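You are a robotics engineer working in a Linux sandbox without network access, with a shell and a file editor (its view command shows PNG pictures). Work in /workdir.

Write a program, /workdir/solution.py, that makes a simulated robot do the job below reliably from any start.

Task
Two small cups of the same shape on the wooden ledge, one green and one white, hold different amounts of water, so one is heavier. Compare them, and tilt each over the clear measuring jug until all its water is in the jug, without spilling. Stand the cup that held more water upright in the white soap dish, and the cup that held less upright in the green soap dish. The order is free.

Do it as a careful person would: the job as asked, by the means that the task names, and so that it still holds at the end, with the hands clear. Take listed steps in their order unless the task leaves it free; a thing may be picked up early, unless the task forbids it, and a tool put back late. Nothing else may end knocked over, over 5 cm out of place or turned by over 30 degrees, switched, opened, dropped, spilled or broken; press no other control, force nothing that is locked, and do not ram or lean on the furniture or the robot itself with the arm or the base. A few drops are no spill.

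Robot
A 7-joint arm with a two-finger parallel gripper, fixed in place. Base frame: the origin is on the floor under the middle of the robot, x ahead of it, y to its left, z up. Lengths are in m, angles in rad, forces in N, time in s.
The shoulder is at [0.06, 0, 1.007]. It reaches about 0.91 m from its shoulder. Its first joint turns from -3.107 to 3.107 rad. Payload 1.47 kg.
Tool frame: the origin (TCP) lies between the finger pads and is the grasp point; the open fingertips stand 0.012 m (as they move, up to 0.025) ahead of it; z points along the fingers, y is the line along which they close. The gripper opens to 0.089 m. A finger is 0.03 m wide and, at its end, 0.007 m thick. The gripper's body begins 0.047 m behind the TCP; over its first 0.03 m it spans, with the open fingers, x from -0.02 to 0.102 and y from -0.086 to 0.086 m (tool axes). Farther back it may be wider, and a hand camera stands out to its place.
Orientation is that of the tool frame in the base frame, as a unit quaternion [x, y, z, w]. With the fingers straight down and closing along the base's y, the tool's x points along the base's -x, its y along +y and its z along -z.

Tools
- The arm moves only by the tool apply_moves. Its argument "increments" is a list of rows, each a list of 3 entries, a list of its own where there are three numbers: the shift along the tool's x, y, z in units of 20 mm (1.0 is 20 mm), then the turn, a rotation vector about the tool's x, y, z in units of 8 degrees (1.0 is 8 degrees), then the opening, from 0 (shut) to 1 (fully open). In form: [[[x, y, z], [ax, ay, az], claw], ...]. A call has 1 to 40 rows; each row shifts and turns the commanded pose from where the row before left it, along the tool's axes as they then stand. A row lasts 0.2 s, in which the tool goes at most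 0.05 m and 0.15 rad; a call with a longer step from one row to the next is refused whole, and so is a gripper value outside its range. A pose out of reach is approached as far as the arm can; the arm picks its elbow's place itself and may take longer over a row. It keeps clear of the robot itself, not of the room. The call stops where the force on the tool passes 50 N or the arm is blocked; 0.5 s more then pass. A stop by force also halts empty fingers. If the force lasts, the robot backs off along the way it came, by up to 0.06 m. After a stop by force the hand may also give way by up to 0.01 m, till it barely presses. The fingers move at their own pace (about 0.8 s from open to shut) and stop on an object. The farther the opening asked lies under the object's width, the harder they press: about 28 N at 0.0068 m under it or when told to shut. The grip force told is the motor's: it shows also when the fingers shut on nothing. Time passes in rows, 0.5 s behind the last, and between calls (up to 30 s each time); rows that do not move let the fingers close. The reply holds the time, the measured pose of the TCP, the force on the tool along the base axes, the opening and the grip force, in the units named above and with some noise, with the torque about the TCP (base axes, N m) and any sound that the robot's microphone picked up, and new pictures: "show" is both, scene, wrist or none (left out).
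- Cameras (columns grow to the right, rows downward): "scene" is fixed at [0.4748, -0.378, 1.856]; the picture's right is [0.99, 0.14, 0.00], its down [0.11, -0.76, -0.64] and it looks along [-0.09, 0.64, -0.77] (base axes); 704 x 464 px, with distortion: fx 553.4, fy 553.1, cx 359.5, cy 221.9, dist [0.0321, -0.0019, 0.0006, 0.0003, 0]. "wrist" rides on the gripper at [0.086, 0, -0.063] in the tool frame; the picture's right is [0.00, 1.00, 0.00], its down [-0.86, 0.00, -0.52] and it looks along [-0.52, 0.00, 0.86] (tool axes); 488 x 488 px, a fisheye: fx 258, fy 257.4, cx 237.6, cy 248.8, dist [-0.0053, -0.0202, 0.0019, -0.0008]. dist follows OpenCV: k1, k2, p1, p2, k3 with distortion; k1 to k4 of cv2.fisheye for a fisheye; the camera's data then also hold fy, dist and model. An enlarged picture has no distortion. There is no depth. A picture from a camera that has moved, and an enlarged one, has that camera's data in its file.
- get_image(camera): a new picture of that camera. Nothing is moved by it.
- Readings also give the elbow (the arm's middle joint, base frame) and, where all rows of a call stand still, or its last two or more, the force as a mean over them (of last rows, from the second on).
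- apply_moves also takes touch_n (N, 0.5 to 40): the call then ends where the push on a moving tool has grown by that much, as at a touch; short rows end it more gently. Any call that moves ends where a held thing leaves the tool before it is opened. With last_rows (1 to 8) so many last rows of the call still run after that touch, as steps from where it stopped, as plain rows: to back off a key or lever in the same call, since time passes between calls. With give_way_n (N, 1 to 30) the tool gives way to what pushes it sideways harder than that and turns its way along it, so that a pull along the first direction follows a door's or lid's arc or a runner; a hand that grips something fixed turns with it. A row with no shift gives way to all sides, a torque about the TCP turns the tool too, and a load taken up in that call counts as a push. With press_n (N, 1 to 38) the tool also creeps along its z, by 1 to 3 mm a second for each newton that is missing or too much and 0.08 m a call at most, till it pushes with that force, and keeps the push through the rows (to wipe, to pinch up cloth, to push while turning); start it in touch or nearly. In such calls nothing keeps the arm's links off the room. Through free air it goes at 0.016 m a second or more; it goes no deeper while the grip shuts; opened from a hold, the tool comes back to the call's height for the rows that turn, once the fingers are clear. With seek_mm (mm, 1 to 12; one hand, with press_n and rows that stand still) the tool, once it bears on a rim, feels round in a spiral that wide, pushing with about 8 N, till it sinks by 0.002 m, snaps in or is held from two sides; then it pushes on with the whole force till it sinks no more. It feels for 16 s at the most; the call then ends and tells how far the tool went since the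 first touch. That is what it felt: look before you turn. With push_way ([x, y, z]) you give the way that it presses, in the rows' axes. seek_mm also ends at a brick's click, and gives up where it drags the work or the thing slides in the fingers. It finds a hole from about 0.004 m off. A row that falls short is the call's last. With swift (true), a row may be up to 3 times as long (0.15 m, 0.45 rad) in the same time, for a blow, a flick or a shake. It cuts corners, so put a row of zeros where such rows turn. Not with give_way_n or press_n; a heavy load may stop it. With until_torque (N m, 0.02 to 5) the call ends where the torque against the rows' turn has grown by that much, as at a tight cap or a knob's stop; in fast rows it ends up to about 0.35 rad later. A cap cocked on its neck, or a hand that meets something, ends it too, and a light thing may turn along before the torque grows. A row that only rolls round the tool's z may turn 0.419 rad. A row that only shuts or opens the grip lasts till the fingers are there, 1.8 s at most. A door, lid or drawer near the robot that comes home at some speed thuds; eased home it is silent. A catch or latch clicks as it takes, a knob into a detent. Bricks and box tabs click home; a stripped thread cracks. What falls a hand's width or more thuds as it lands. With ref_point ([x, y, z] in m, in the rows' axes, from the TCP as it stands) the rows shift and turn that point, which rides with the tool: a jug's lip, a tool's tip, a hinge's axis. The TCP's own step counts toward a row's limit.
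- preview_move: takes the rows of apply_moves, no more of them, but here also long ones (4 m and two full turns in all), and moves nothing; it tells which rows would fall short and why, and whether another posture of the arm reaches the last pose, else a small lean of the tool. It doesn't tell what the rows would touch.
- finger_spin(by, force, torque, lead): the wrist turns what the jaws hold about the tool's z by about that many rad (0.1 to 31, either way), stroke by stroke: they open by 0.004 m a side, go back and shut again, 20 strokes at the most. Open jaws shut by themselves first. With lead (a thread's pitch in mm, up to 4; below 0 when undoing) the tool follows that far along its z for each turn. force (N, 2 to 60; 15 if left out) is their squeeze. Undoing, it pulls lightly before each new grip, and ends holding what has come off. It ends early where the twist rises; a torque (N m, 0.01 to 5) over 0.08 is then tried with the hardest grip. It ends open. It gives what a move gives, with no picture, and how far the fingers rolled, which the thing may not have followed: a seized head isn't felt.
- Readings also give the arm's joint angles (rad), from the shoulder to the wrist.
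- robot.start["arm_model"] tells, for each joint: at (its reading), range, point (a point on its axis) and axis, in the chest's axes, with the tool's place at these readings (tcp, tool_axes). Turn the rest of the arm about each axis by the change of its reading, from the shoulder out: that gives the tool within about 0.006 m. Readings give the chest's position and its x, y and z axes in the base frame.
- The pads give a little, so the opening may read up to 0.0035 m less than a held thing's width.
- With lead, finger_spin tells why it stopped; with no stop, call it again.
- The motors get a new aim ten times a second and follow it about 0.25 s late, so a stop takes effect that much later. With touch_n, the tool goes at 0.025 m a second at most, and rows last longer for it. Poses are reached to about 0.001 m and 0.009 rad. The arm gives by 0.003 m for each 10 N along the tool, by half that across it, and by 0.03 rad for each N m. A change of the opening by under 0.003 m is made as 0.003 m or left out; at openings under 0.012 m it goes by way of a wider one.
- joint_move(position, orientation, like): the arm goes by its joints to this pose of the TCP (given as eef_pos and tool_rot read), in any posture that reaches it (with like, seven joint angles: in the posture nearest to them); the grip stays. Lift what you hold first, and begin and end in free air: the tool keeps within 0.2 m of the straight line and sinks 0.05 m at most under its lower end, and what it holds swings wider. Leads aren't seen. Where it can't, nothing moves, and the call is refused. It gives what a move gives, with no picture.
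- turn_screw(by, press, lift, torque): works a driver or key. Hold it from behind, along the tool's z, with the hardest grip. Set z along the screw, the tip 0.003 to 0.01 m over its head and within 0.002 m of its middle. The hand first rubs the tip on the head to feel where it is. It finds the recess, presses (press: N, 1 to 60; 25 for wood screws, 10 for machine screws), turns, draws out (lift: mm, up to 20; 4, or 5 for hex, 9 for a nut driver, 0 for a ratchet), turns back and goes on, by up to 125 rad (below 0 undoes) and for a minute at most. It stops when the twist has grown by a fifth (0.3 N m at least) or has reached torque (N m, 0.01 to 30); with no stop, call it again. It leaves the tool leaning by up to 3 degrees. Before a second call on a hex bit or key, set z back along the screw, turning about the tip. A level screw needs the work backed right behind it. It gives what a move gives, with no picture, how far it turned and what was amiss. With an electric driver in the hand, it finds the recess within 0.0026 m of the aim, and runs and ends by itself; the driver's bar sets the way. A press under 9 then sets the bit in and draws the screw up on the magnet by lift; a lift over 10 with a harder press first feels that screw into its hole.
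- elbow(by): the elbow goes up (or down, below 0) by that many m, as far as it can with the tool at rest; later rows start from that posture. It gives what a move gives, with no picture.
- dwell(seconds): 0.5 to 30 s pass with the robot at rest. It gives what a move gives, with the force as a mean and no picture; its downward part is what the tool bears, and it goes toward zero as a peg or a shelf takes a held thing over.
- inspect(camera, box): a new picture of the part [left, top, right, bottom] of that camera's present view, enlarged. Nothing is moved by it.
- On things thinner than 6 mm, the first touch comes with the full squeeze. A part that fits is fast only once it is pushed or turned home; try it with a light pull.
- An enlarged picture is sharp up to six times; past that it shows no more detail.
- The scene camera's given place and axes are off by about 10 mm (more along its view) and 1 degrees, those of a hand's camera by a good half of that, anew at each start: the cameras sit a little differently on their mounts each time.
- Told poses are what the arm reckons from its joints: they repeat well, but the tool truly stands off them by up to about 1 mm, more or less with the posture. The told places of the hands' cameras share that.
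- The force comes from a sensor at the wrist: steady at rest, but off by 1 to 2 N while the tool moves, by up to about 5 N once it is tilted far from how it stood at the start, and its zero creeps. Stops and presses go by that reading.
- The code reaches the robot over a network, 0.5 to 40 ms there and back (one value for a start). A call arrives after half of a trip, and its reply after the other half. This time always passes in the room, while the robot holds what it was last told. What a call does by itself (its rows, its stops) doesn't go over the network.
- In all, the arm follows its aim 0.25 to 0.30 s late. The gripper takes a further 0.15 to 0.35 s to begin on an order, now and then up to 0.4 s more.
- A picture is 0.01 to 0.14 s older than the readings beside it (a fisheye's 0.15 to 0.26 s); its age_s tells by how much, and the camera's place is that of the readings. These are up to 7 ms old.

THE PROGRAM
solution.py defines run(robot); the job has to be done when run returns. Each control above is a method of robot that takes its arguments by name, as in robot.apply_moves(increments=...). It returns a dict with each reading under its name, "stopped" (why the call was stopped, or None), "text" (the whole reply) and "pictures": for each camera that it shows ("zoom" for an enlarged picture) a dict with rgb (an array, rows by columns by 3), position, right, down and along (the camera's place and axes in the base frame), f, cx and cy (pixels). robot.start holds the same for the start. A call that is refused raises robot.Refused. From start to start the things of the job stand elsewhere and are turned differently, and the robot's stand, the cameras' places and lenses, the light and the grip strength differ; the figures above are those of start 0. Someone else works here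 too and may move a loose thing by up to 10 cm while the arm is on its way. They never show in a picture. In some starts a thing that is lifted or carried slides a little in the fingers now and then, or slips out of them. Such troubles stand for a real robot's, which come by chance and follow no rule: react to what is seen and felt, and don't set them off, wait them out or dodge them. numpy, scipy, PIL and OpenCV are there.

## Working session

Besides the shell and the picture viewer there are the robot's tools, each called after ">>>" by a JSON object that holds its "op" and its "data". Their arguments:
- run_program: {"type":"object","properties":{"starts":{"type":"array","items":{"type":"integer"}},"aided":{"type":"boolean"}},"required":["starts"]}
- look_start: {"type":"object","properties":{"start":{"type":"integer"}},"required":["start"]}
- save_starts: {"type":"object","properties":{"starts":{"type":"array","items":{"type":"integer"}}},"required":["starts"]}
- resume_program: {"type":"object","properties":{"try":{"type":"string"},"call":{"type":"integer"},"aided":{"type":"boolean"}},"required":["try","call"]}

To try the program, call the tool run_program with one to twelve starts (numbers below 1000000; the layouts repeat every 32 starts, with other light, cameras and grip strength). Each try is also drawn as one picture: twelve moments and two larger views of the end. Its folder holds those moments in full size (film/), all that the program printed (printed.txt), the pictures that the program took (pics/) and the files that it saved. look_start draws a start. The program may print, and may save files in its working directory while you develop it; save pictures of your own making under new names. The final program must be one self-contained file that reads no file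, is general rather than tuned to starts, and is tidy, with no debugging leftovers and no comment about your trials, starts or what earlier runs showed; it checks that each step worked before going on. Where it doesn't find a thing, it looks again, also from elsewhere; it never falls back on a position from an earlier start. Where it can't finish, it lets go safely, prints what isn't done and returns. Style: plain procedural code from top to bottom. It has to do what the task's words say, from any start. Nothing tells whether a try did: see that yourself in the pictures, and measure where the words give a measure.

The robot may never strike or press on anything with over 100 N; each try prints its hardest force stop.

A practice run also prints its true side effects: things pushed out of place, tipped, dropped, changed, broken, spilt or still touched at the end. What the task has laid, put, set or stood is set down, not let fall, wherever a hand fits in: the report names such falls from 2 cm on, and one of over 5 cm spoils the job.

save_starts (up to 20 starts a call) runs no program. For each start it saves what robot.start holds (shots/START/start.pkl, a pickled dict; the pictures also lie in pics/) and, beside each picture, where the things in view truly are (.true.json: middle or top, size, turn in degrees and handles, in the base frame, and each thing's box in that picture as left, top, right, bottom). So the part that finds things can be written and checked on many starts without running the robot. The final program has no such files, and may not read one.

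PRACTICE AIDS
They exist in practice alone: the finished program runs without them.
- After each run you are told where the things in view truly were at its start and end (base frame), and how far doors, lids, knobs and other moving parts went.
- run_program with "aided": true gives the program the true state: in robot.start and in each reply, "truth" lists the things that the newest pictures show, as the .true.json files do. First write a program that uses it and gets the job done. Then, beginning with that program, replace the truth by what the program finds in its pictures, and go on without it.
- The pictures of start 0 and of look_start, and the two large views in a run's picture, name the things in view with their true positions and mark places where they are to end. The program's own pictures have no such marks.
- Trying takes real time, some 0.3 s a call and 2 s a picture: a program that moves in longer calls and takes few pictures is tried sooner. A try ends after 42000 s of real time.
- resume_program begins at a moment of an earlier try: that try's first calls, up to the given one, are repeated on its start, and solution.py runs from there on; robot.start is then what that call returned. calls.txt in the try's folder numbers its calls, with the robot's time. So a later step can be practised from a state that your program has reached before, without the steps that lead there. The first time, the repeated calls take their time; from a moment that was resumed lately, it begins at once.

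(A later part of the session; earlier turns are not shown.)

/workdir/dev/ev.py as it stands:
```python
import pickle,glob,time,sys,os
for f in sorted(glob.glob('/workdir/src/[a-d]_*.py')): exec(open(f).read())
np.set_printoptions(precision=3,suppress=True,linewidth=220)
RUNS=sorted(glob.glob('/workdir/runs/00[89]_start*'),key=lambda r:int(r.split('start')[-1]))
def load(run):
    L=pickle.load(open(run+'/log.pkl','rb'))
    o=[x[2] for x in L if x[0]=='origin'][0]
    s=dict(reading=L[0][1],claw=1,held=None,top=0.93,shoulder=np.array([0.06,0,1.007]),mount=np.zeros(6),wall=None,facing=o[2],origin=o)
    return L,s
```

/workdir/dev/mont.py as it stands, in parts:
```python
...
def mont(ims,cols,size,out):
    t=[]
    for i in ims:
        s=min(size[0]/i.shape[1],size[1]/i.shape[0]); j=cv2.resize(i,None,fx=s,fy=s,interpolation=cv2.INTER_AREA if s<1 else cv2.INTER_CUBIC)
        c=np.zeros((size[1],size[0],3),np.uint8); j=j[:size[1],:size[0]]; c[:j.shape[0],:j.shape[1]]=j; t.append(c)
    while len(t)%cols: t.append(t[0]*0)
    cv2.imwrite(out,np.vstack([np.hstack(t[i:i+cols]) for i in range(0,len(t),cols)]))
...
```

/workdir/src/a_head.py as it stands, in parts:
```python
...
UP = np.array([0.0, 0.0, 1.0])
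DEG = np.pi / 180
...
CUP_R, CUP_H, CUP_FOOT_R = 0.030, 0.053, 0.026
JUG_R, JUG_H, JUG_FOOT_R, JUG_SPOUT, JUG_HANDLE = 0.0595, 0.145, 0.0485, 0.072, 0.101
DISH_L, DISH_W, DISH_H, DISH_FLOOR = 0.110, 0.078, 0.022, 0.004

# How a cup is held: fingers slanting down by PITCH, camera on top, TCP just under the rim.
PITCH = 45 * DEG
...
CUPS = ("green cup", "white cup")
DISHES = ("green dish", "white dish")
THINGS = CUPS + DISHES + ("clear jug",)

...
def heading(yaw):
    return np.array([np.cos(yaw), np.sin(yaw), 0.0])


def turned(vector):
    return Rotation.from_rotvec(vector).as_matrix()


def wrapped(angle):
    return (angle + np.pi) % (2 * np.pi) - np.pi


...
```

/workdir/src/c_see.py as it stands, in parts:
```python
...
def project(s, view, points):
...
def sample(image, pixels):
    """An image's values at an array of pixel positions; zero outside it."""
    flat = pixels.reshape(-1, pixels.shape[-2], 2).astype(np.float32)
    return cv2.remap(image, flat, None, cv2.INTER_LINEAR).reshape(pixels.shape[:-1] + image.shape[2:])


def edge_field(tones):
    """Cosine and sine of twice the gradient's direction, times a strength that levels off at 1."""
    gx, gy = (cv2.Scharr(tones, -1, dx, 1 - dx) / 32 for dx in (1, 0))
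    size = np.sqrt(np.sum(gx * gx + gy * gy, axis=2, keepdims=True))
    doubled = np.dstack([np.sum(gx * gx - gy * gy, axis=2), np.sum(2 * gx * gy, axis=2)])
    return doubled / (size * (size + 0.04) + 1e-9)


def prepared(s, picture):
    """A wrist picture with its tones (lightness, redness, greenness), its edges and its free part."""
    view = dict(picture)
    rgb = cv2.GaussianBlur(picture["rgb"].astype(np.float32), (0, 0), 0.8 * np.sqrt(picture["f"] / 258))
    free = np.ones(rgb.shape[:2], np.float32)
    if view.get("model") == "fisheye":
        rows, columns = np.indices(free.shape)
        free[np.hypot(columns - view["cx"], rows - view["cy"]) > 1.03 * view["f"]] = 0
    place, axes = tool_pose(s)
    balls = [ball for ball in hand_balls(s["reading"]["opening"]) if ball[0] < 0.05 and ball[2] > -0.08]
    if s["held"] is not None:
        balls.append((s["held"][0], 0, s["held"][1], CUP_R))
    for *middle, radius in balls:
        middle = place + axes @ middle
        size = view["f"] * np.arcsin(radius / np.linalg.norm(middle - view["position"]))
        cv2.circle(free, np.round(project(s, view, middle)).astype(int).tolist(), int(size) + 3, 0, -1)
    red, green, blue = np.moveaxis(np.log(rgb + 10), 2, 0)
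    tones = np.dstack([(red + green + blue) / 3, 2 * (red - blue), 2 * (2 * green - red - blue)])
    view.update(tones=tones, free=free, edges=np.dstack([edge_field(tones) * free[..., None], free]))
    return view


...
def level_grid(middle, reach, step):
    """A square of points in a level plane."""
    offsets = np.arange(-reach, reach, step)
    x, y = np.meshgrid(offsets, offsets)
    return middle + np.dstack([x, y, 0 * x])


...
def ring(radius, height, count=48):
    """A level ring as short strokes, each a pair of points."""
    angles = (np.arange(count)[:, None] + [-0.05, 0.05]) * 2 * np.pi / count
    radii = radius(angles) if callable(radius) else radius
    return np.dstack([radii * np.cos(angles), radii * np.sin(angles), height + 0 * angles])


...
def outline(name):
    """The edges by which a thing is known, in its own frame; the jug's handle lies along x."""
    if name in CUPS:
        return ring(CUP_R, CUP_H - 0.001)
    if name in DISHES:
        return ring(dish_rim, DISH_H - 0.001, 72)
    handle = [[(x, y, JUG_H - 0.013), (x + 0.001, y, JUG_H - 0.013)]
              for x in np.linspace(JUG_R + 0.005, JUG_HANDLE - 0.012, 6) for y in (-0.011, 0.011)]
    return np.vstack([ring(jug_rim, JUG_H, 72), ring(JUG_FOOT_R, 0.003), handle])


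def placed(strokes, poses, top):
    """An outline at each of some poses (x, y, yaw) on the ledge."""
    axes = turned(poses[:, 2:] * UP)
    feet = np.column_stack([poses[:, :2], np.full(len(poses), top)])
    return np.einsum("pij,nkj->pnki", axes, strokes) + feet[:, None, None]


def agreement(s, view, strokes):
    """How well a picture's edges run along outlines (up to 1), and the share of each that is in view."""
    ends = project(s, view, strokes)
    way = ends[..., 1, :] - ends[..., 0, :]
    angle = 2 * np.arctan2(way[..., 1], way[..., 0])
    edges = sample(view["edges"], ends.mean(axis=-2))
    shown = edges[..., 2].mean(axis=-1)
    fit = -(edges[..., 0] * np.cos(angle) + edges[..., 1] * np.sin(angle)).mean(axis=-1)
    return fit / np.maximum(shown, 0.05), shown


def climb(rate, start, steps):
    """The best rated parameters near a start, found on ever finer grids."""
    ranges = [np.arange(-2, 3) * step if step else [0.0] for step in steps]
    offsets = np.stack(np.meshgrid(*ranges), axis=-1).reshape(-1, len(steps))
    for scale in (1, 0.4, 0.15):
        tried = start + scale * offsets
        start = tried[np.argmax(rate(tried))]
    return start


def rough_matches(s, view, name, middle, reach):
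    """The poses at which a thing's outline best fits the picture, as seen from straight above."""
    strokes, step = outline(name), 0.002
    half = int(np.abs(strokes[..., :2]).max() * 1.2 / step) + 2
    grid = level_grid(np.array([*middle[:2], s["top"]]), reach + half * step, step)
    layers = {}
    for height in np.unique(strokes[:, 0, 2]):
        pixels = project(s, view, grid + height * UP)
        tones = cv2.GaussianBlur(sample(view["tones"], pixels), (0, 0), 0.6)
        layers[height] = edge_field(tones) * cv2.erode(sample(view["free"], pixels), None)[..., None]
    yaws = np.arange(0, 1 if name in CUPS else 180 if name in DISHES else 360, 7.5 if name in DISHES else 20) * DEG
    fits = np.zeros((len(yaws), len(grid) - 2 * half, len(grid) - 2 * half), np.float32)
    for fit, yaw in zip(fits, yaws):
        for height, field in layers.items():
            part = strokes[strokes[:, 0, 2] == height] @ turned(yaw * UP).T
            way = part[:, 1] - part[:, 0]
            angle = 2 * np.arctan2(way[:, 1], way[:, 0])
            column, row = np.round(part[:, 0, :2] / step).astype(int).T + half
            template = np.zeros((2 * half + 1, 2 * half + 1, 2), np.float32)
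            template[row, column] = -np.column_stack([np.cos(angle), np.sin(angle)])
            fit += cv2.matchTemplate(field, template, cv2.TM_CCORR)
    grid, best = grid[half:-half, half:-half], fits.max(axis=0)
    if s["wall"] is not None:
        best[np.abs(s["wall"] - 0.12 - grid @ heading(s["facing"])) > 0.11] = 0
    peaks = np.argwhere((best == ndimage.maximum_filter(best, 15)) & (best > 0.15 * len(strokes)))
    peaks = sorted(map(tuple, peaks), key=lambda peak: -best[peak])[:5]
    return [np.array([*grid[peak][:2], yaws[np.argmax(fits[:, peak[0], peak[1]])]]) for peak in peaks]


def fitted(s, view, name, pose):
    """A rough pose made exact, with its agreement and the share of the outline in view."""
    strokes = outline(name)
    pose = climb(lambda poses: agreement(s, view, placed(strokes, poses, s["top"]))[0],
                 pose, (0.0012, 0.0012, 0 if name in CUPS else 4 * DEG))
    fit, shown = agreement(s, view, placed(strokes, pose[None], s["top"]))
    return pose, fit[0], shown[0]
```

View /tmp/m.png

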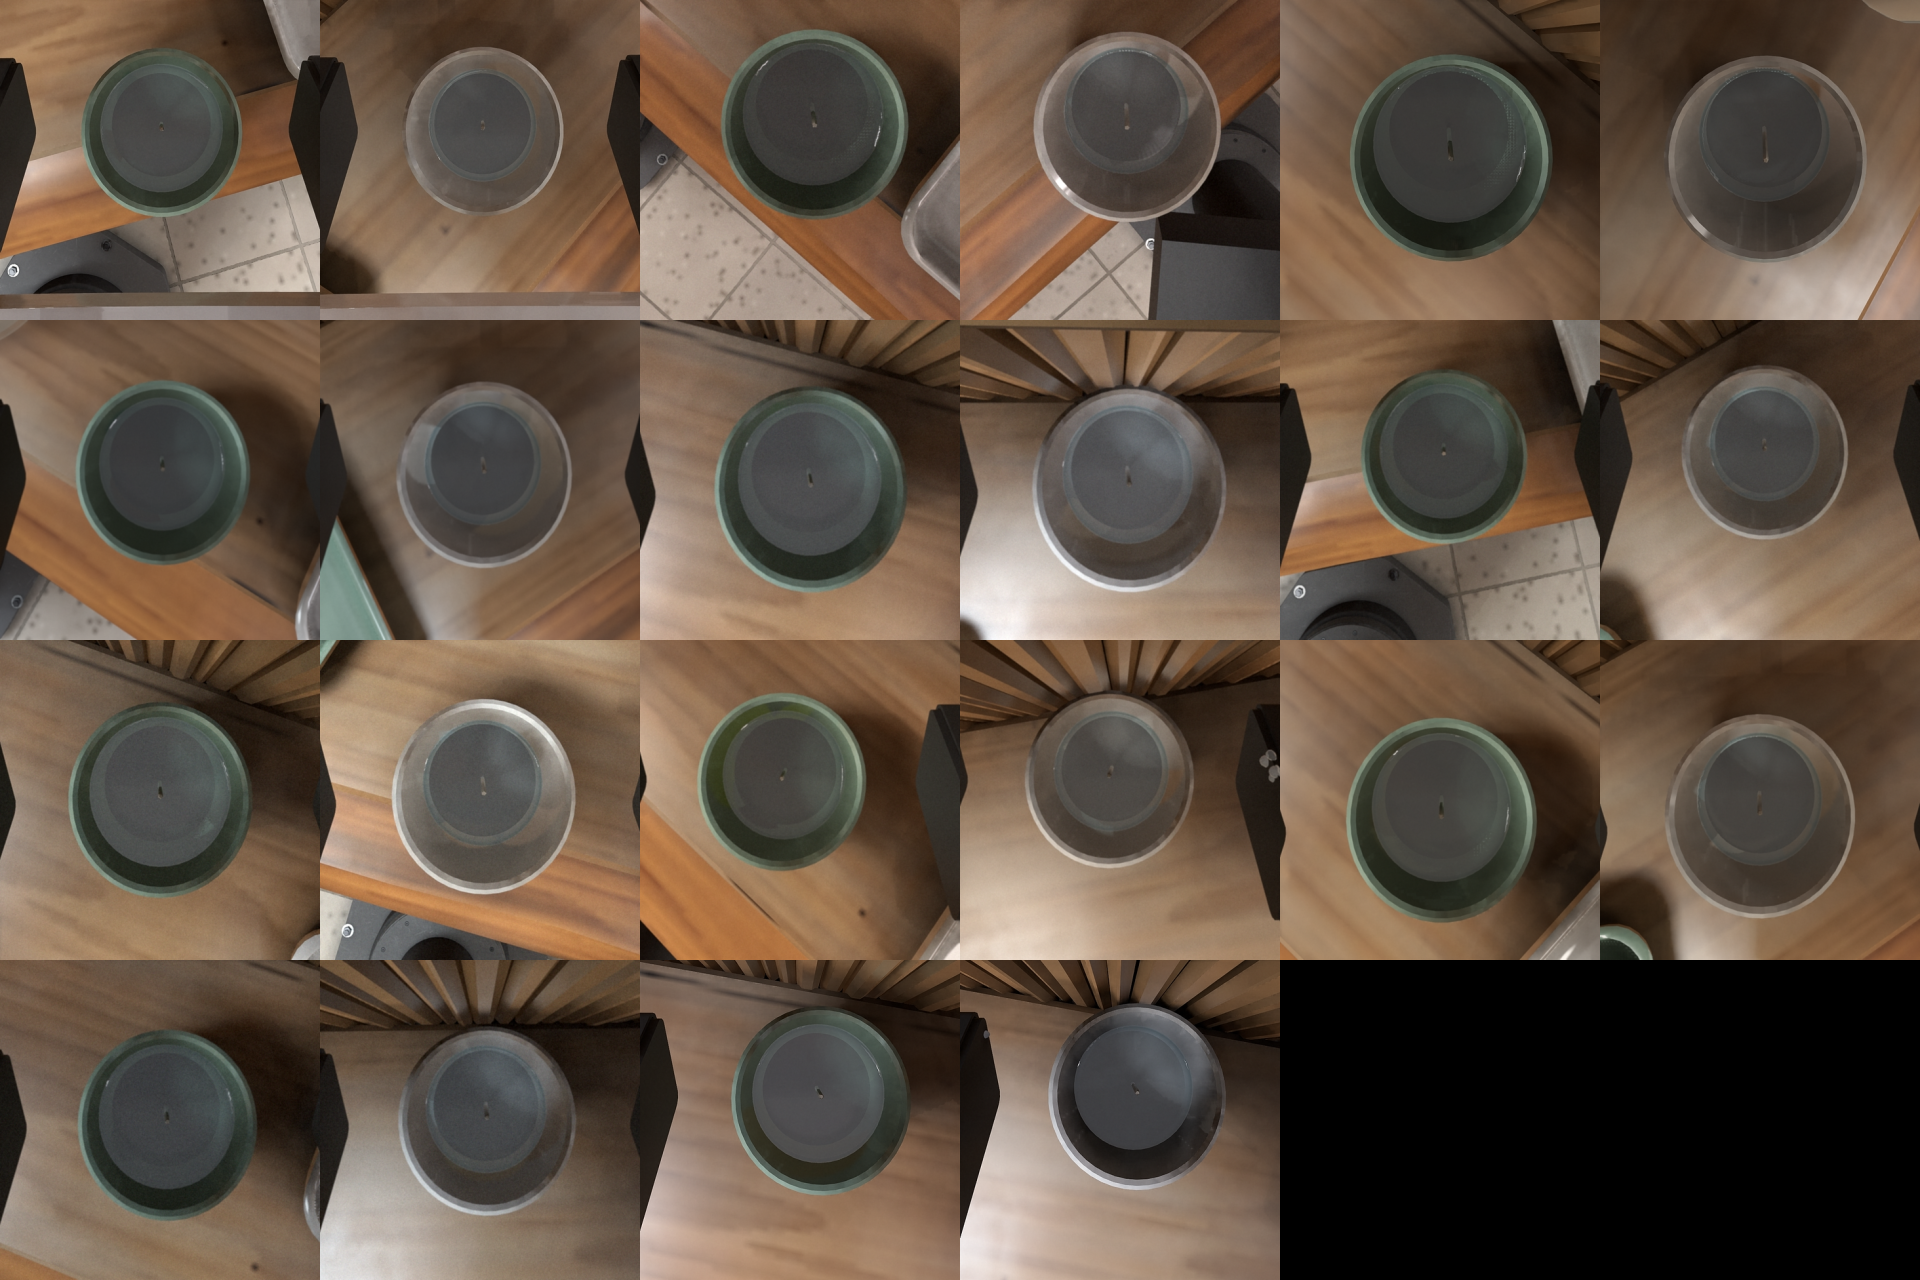

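```bash
cd /workdir/dev && cat > v3.py <<'E'
exec(open('ev.py').read()); from mont import mont
M=pickle.load(open('mounts.pkl','rb'))
ims=[]
for run in RUNS[0:11:5]:
    L,s=load(run); s['mount']=M[run]
    for i,(tag,r,th,held) in enumerate(L[:18]):
        if i==3 or tag in('lifted','standoff','overjug'):
            s['reading']=r;s['held']=held; v=prepared(s,r['pictures']['wrist'])
            a=cv2.applyColorMap(np.clip(v['tones'][...,1]*110+20,0,255).astype(np.uint8),cv2.COLORMAP_JET)
            ims.append((a*(0.4+0.6*v['free'][...,None])).astype(np.uint8))
mont(ims,4,(488,488),'/tmp/m.png')
E
python3 v3.py
```

```text
(no output)
```

View /tmp/m.png

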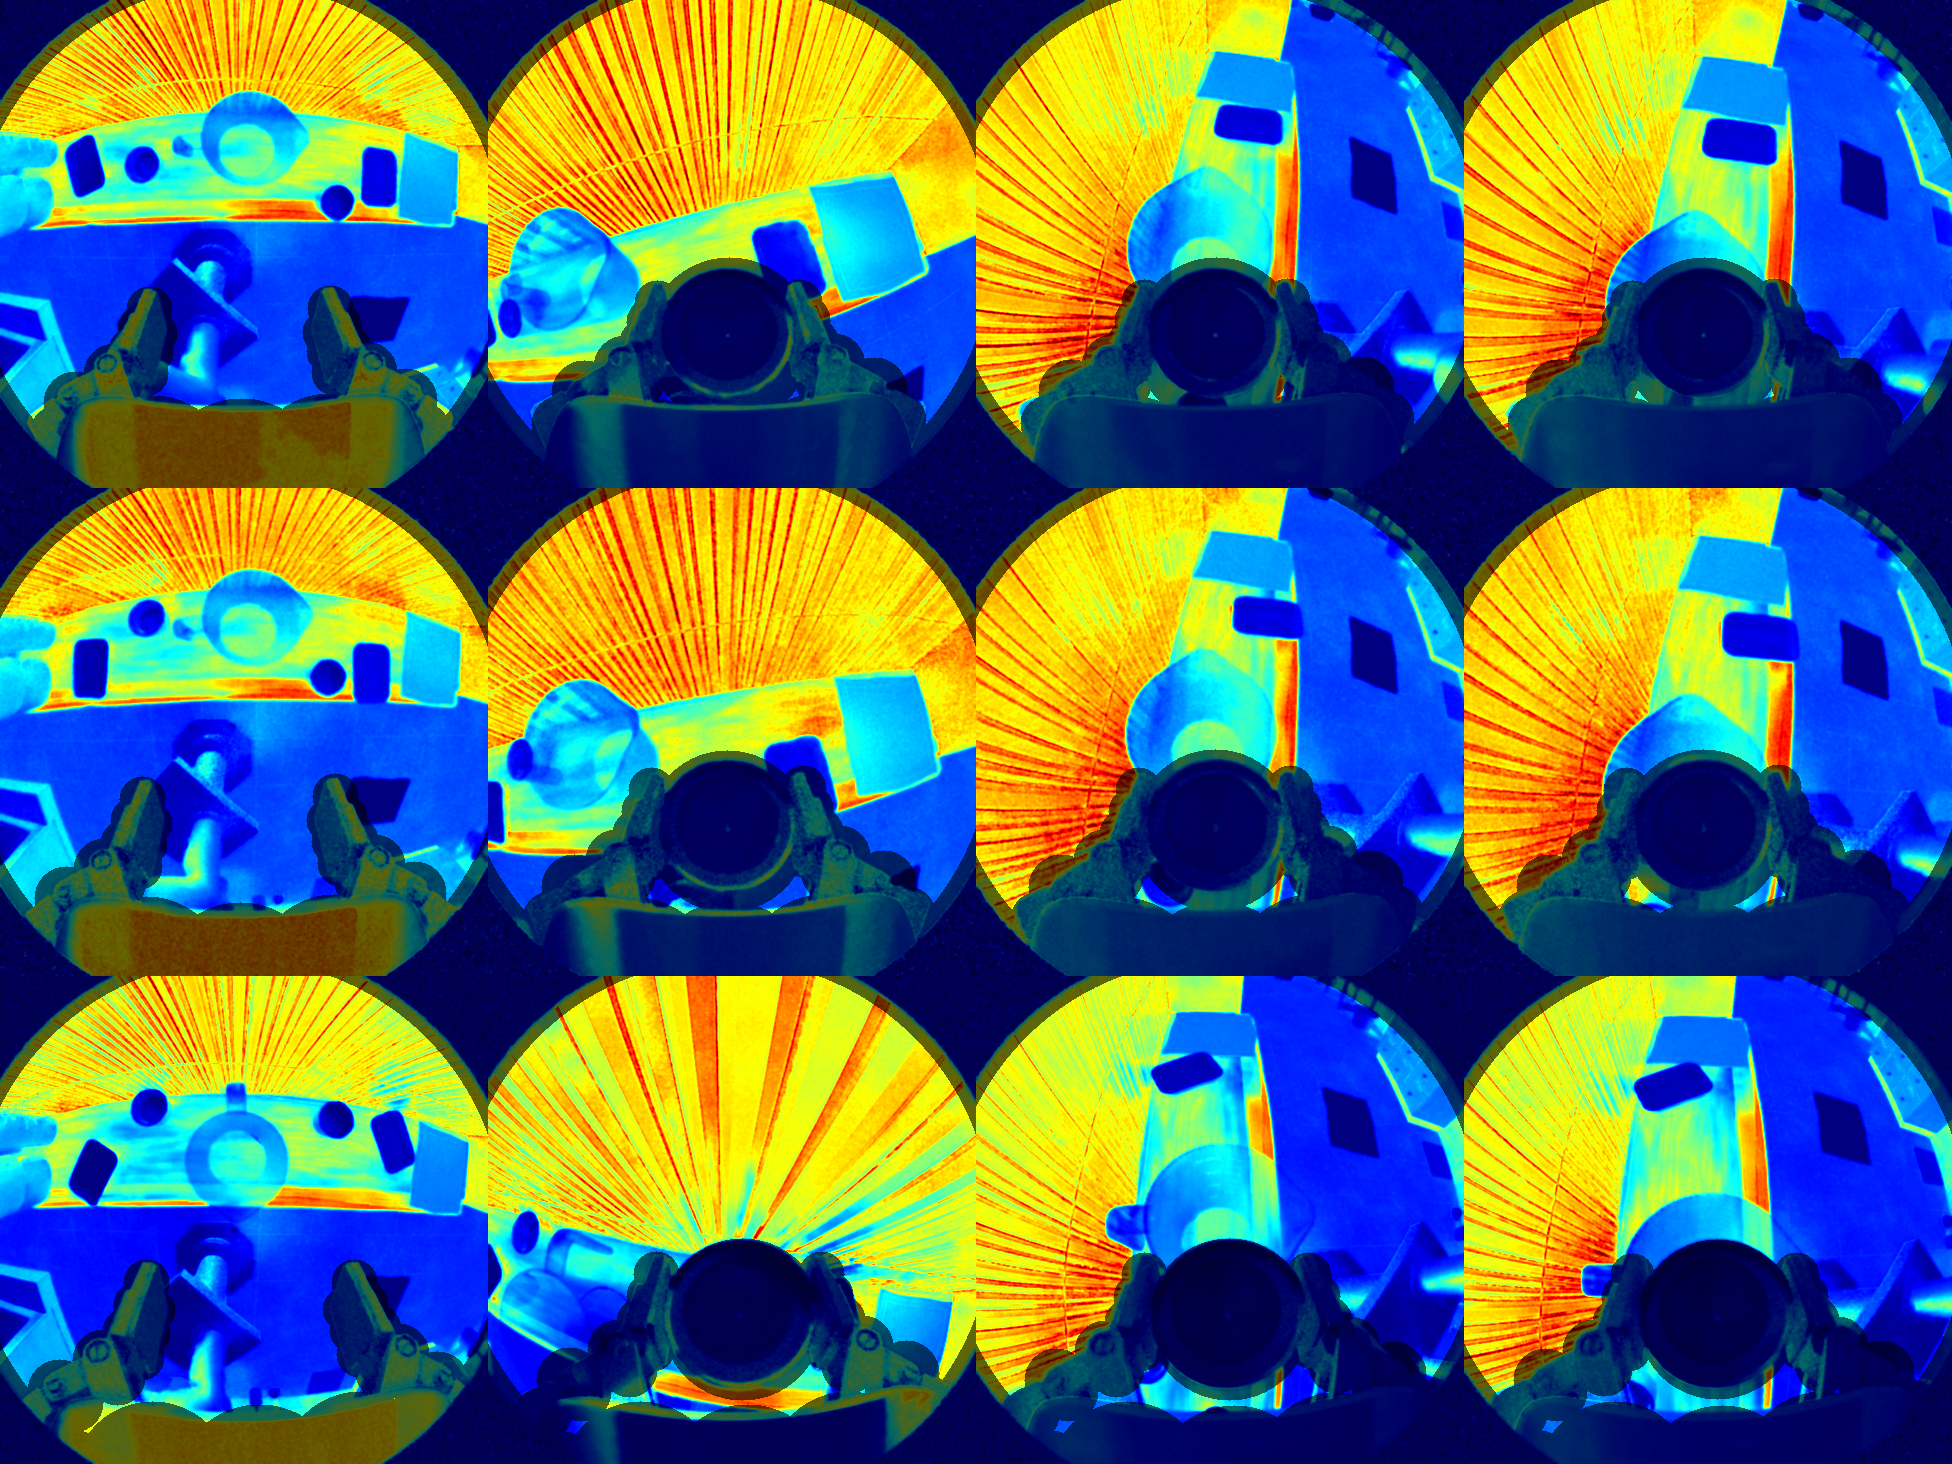

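```bash
cd /workdir && python3 - <<'E'
s=open('src/c_see.py').read()
a=s.index('def edge_field'); b=s.index('def prepared')
s=s[:a]+'''def edge_fields(tones, free):
    """Two fields of edge directions, as vectors whose length levels off at 1.

    Field 1 points where the redness grows, which shows clear things against the wood.
    Field 2 has twice the angle of any edge, so that it does not matter which side is the lighter.
    """
    gx, gy = (cv2.Scharr(tones, -1, dx, 1 - dx) / 32 for dx in (1, 0))
    single = np.dstack([gx[..., 1], gy[..., 1]])
    single /= np.linalg.norm(single, axis=2, keepdims=True) + 0.02
    size = np.sqrt(np.sum(gx * gx + gy * gy, axis=2, keepdims=True))
    double = np.dstack([np.sum(gx * gx - gy * gy, axis=2), np.sum(2 * gx * gy, axis=2)])
    double /= size * (size + 0.04) + 1e-9
    return {1: single * free[..., None], 2: double * free[..., None]}


'''+s[b:]
s=s.replace("edges=np.dstack([edge_field(tones) * free[..., None], free]))","edges=edge_fields(tones, free))")
s=s.replace('''    """A square of points in a level plane."""''','''    """A square of points in a level plane, laid out as it is seen from above."""''').replace("np.meshgrid(offsets, offsets)",'np.meshgrid(offsets, offsets, indexing="ij")')
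a=s.index('    handle = [[(x'); b=s.index('def placed')
s=s[:a]+'''    handle = [[(x, side * 0.011, JUG_H - 0.013), (x - side * 0.001, side * 0.011, JUG_H - 0.013)]
              for x in np.linspace(JUG_R + 0.005, JUG_HANDLE - 0.012, 6) for side in (-1, 1)]
    return np.vstack([ring(jug_rim, JUG_H, 72), handle])


'''+s[b:]
a=s.index('def agreement'); b=s.index('def climb')
s=s[:a]+'''def across(ends, field):
    """What an edge field should hold at strokes with these ends in the picture."""
    way = ends[..., 1, :] - ends[..., 0, :]
    angle = field * np.arctan2(way[..., 0], -way[..., 1])
    return np.stack([np.cos(angle), np.sin(angle)], axis=-1)


def agreement(s, view, strokes, field=2):
    """How well a picture's edges run along outlines (up to 1), and the share of each that is in view."""
    ends = project(s, view, strokes)
    pixels = ends.mean(axis=-2)
    shown = sample(view["free"], pixels).mean(axis=-1)
    fit = np.sum(sample(view["edges"][field], pixels) * across(ends, field), axis=-1).mean(axis=-1)
    return fit / np.maximum(shown, 0.05), shown


'''+s[b:]
a=s.index('def rough_matches')
s=s[:a]+'''def rough_matches(s, view, name, middle, reach):
    """The poses at which a thing's outline best fits the picture, as seen from straight above."""
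    strokes, field, step = outline(name), 1 if name == JUG else 2, 0.002
    half = int(np.abs(strokes[..., :2]).max() * 1.2 / step) + 2
    grid = level_grid(np.array([*middle[:2], s["top"]]), reach + half * step, step)
    pixels = project(s, view, grid + strokes[0, 0, 2] * UP)
    tones = cv2.GaussianBlur(sample(view["tones"], pixels), (0, 0), 0.7)
    edges = edge_fields(tones, cv2.erode(sample(view["free"], pixels), None))[field]
    yaws = np.arange(0, 1 if name in CUPS else 180 * (3 - field), 15 / field) * DEG
    fits = []
    for yaw in yaws:
        ends = (strokes @ turned(yaw * UP).T)[..., [1, 0]] / step + half
        columns, rows = np.round(ends[:, 0]).astype(int).T
        template = np.zeros((2 * half + 1, 2 * half + 1, 2), np.float32)
        template[rows, columns] = across(ends, field)
        fits.append(cv2.matchTemplate(edges, template, cv2.TM_CCORR) / len(strokes))
    grid, best, best_yaw = grid[half:-half, half:-half], np.max(fits, axis=0), yaws[np.argmax(fits, axis=0)]
    if s["wall"] is not None:
        best[np.abs(s["wall"] - LEDGE_DEPTH / 2 - grid @ heading(s["facing"])) > LEDGE_DEPTH / 2] = 0
    peaks = np.argwhere((best == ndimage.maximum_filter(best, 15)) & (best > 0.12))
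    peaks = sorted(map(tuple, peaks), key=lambda peak: -best[peak])[:5]
    return [np.array([*grid[peak][:2], best_yaw[peak]]) for peak in peaks]


def fitted(s, view, name, pose):
    """A rough pose made exact, with its agreement (zero for the wrong colour) and the share in view."""
    strokes, field = outline(name), 1 if name == JUG else 2
    pose = climb(lambda poses: agreement(s, view, placed(strokes, poses, s["top"]), field)[0],
                 pose, (0.0012, 0.0012, 0 if name in CUPS else 4 * DEG))
    fit, shown = agreement(s, view, placed(strokes, pose[None], s["top"]), field)
    inside = project(s, view, placed(strokes * [0.93, 0.93, 1], pose[None], s["top"])[:, :, 0])
    free = sample(view["free"], inside)[0]
    greenness = sample(view["tones"], inside)[0, :, 2] @ free / max(free.sum(), 1) - s["cast"]
    return pose, fit[0] * (name == JUG or (greenness > 0.15) == name.startswith("green")), shown[0]


'''
open('src/c_see.py','w').write(s)
s=open('src/a_head.py').read()
s=s.replace('THINGS = CUPS + DISHES + ("clear jug",)','JUG = "clear jug"').replace('0.022, 0.004\n','0.022, 0.004\nLEDGE_H, LEDGE_DEPTH = 0.93, 0.21\n')
open('src/a_head.py','w').write(s)
s=open('src/b_move.py').read().replace('"clear jug"','JUG'); open('src/b_move.py','w').write(s)
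s=open('dev/ev.py').read().replace("origin=o)","origin=o,cast=0)\n    v=prepared(s,L[0][1]['pictures']['wrist']); s['cast']=np.median(v['tones'][v['free']>0][:,2])"); open('dev/ev.py','w').write(s)
E
cd dev; cat > t5.py <<'E'
exec(open('ev.py').read())
from collections import defaultdict
st=defaultdict(list); M=pickle.load(open('mounts.pkl','rb'))
for run in RUNS:
    L,s=load(run); s['mount']=M[run]; s['wall']=s['origin'][0]+0.61
    for tag,r,th,held in L:
        if tag not in('first','survey','overcup','hover','lifted','standoff','overjug','back','overdish','placed'): continue
        s['reading']=r;s['held']=held; v=prepared(s,r['pictures']['wrist'])
        nm=JUG
        c=[fitted(s,v,nm,p) for p in rough_matches(s,v,nm,th[nm],0.2)]
        hit=[x for x in c if np.linalg.norm(x[0][:2]-th[nm][:2])<0.012]
        p,f,sh=fitted(s,v,nm,th[nm])
        st[tag,'shown'].append(sh)
        if sh>0.3:
            st[tag,'fit'].append(f); st[tag,'err'].append(np.linalg.norm(p[:2]-th[nm][:2])*1000)
        if sh>0.6:
            b=max(hit,key=lambda x:x[1]) if hit else None
            st[tag,'found'].append(b[1] if hit else 0)
            if hit: st[tag,'yawerr'].append(abs(wrapped(b[0][2]-th[nm][2]))/DEG)
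        st[tag,'false'].append(max([x[1] for x in c if x[2]>0.6 and np.linalg.norm(x[0][:2]-th[nm][:2])>0.012]+[0]))
for k in sorted(st): print(k,len(st[k]),np.percentile(st[k],[0,10,50,90,100]).round(2))
E
time python3 t5.py
```

```text
('back', 'err') 21 [0.66 1.14 2.52 4.   4.11]
('back', 'false') 21 [0.25 0.27 0.32 0.34 0.38]
('back', 'fit') 21 [0.65 0.68 0.76 0.84 0.85]
('back', 'found') 1 [0.64 0.64 0.64 0.64 0.64]
('back', 'shown') 21 [0.35 0.36 0.4  0.5  0.61]
('back', 'yawerr') 1 [45. 45. 45. 45. 45.]
('first', 'err') 11 [0.74 0.82 3.19 3.91 4.03]
('first', 'false') 11 [0.45 0.46 0.46 0.52 0.6 ]
('first', 'fit') 11 [0.36 0.41 0.49 0.67 0.8 ]
('first', 'found') 11 [0.   0.39 0.49 0.67 0.8 ]
('first', 'shown') 11 [0.81 1.   1.   1.   1.  ]
('first', 'yawerr') 10 [  0.     1.98  15.    94.98 161.4 ]
('hover', 'err') 5 [2.22 2.22 2.56 3.32 3.75]
('hover', 'false') 22 [0.   0.   0.23 0.27 0.35]
('hover', 'fit') 5 [0.14 0.23 0.37 0.69 0.7 ]
('hover', 'found') 1 [0. 0. 0. 0. 0.]
('hover', 'shown') 22 [0.   0.   0.05 0.45 0.79]
('lifted', 'err') 21 [0.57 1.15 1.94 3.72 4.3 ]
('lifted', 'false') 22 [0.   0.28 0.36 0.44 0.53]
('lifted', 'fit') 21 [0.22 0.28 0.4  0.55 0.67]
('lifted', 'found') 18 [0.   0.   0.39 0.55 0.67]
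('lifted', 'shown') 22 [0.08 0.45 1.   1.   1.  ]
('lifted', 'yawerr') 12 [  0.     0.28   3.9   68.66 141.  ]
('overcup', 'err') 21 [0.25 1.15 2.18 3.87 4.43]
('overcup', 'false') 22 [0.3  0.31 0.36 0.45 0.53]
('overcup', 'fit') 21 [0.22 0.29 0.41 0.56 0.66]
('overcup', 'found') 18 [0.   0.   0.41 0.56 0.66]
('overcup', 'shown') 22 [0.06 0.43 0.95 1.   1.  ]
('overcup', 'yawerr') 11 [ 0.   0.4  1.  54.  71.6]
('overdish', 'err') 1 [4.08 4.08 4.08 4.08 4.08]
('overdish', 'false') 21 [0.   0.   0.25 0.31 0.35]
('overdish', 'fit') 1 [0.15 0.15 0.15 0.15 0.15]
('overdish', 'shown') 21 [0.   0.   0.12 0.28 0.39]
('overjug', 'err') 21 [0.42 1.27 2.66 3.68 4.16]
('overjug', 'false') 21 [0.24 0.27 0.32 0.35 0.36]
('overjug', 'fit') 21 [0.65 0.67 0.76 0.83 0.85]
('overjug', 'shown') 21 [0.35 0.35 0.4  0.5  0.59]
('placed', 'err') 1 [3.69 3.69 3.69 3.69 3.69]
('placed', 'false') 21 [0.2  0.27 0.34 0.42 0.44]
('placed', 'fit') 1 [0.14 0.14 0.14 0.14 0.14]
('placed', 'shown') 21 [0.   0.   0.12 0.28 0.39]
('standoff', 'err') 21 [0.51 1.46 2.61 3.33 3.75]
('standoff', 'false') 21 [0.24 0.29 0.32 0.41 0.42]
('standoff', 'fit') 21 [0.46 0.49 0.67 0.72 0.83]
('standoff', 'found') 17 [0.36 0.45 0.59 0.7  0.77]
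('standoff', 'shown') 21 [0.56 0.58 0.73 0.77 0.81]
('standoff', 'yawerr') 17 [  0.     0.    10.6  117.64 164.6 ]
('survey', 'err') 33 [0.12 0.57 1.7  3.34 3.96]
('survey', 'false') 33 [0.32 0.33 0.39 0.48 0.5 ]
('survey', 'fit') 33 [0.39 0.58 0.72 0.8  0.82]
('survey', 'found') 19 [0.54 0.6  0.72 0.81 0.82]
('survey', 'shown') 33 [0.35 0.43 0.68 1.   1.  ]
('survey', 'yawerr') 19 [  0.    0.    0.6  47.8 170.4]
real	0m46.195s
user	0m45.910s
sys	0m0.294s
```

```bash
cd /workdir/dev && cat > v4.py <<'E'
exec(open('ev.py').read()); from mont import mont
M=pickle.load(open('mounts.pkl','rb'))
ims=[]
for run in RUNS:
    L,s=load(run); s['mount']=M[run]
    for i,(tag,r,th,held) in enumerate(L[:14]):
        if i==3 or tag in('standoff',):
            s['reading']=r;s['held']=held; v=prepared(s,r['pictures']['wrist']); J=th[JUG]
            g=level_grid(np.zeros(3),0.12,0.00075)@turned(J[2]*UP).T+[J[0],J[1],0.93+JUG_H]
            a=cv2.applyColorMap(np.clip(sample(v['tones'],project(s,v,g))[...,1]*130+20,0,255).astype(np.uint8),cv2.COLORMAP_JET)
            for p in outline(JUG)[:,0]: cv2.circle(a,(int(round((p[1]+0.12)/0.00075)),int(round((p[0]+0.12)/0.00075))),1,(0,0,0),-1)
            cv2.putText(a,run[-7:],(5,20),0,0.6,(255,255,255),2)
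            ims.append(a)
mont(ims,6,(320,320),'/tmp/m.png')
E
python3 v4.py
```

```text
(no output)
```

View /tmp/m.png

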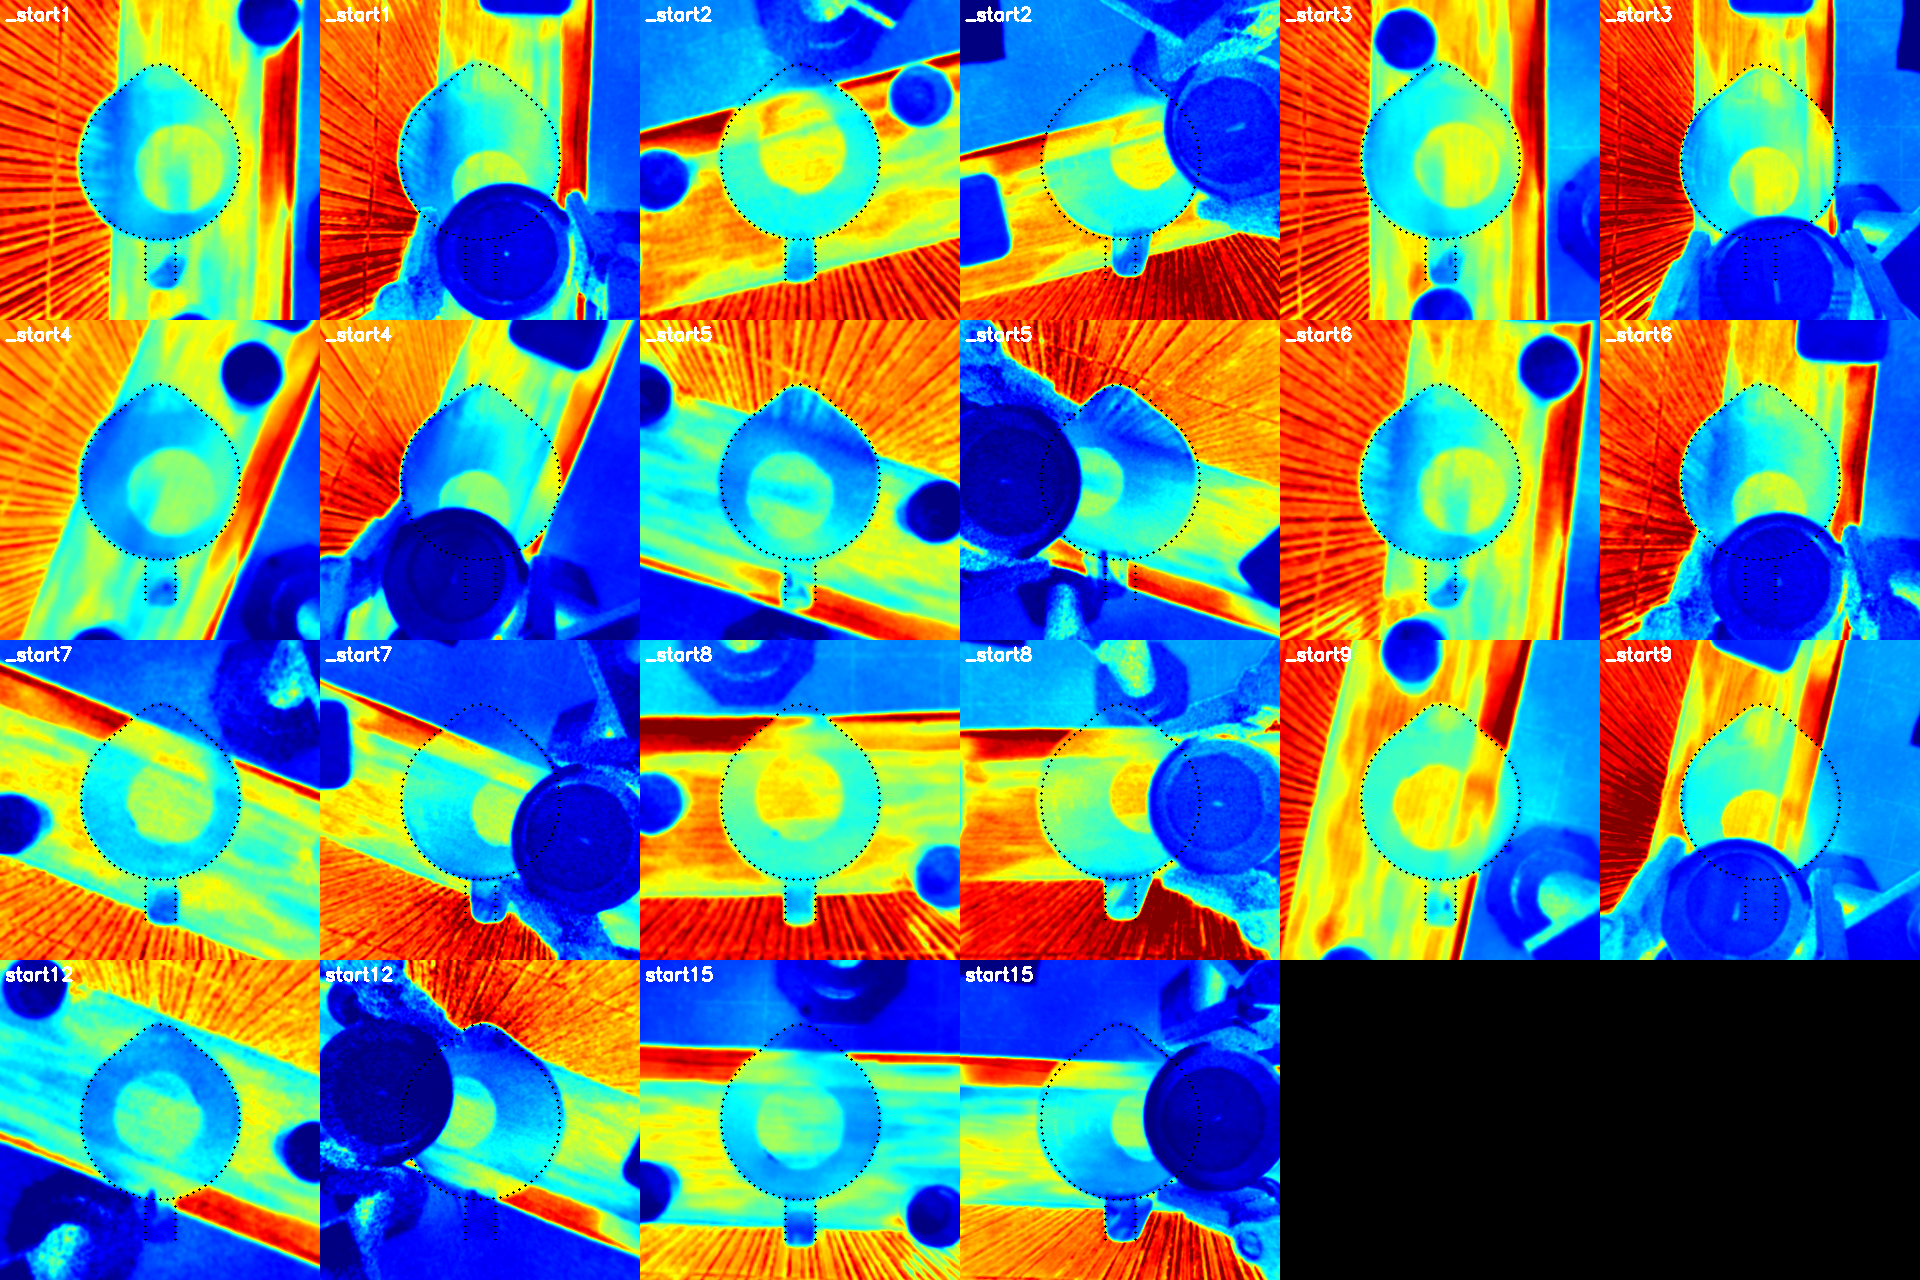

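```bash
cd /workdir/dev && cat > v5.py <<'E'
exec(open('ev.py').read()); from mont import mont
M=pickle.load(open('mounts.pkl','rb'))
ims=[]
def circ(c,r,n=96):
    a=np.arange(n)*2*np.pi/n
    return c+np.stack([r[...,None]*np.cos(a),r[...,None]*np.sin(a),0*r[...,None]*a],-1)
for run in RUNS:
    L,s=load(run); s['mount']=M[run]
    for i,(tag,r,th,held) in enumerate(L):
        if tag=='zoom':
            s['reading']=L[i-1][1]; P=L[i-1][2][th]; v=prepared(s,r['pictures']['zoom'])
            st=np.vstack([ring(0.0302,0),ring(0.0275,0)])
            c=climb(lambda C:agreement(s,v,st[None]+C[:,None,None])[0],np.array([P[0],P[1],0.93+CUP_H]),(0.001,0.001,0.002))
            hs=np.arange(-0.005,0.075,0.0005); rs=0.0235+(hs-0.008)*(0.0275-0.0235)/0.045
            pts=circ(c,rs,256)+(hs-CUP_H)[:,None,None]*UP
            px=project(s,v,pts); im=sample(v['rgb'],px); T=sample(v['tones'],px)
            d=ndimage.gaussian_filter(T,(1.5,6,0),order=(1,0,0),mode=('nearest','wrap','nearest'))
            pr=np.median(np.linalg.norm(d,axis=2),axis=1); pc=np.median(np.linalg.norm(d[...,1:],axis=2),axis=1)
            a=np.zeros((len(hs),128,3),np.uint8)
            for col,p in (((255,255,255),pr),((0,255,255),pc)): cv2.polylines(a,[np.column_stack([np.minimum(p*2000,127),np.arange(len(hs))]).astype(np.int32)],False,col)
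            for h in range(0,60,10): a[int((h+5)*2),:8]=(0,0,255)
            ims.append(np.hstack([np.clip(im[...,::-1]*1.8,0,255).astype(np.uint8),a])[::-1].copy()); print(run[-7:],th,((c-[P[0],P[1],0.983])*1000).round(1),agreement(s,v,st[None]+c)[0])
mont(ims,4,(480,200),'/tmp/m.png')
E
python3 v5.py
```

```text
_start1 green cup [ 0.5  0.1 -2. ] [0.73]
_start1 white cup [ 1.9 -0.3 -1.1] [0.505]
_start2 green cup [ 1.8 -0.9 -0.2] [0.488]
_start2 white cup [-1.1 -1.7  1.1] [0.437]
_start3 green cup [ 2.5 -3.1 -4.2] [0.618]
_start3 white cup [-1.   0.   0.5] [0.355]
_start4 green cup [-0.1 -0.8 -5.9] [0.741]
_start4 white cup [-1.1 -1.3 -5.4] [0.557]
_start5 green cup [-2.5  1.5 -4.2] [0.487]
_start5 white cup [-2.5  2.  -6.2] [0.554]
_start6 green cup [ 0.1 -1.  -5.3] [0.713]
_start6 white cup [ 0.3 -0.9 -4.2] [0.541]
_start7 green cup [-0.7 -1.9 -4.2] [0.508]
_start7 white cup [ 1.  -1.6  2. ] [0.432]
_start8 green cup [ 0.4  0.4 -3.2] [0.748]
_start8 white cup [-1.9 -2.3 -2.3] [0.646]
_start9 green cup [ 1.  -2.6 -4.8] [0.747]
_start9 white cup [-1.5 -2.1 -4.3] [0.574]
start12 green cup [-0.2  0.5 -4.3] [0.675]
start12 white cup [ 0.7 -0.3 -4. ] [0.597]
start15 green cup [ 0.1 -1.3 -3.3] [0.692]
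start15 white cup [ 0.7 -0.7 -3.5] [0.66]
```

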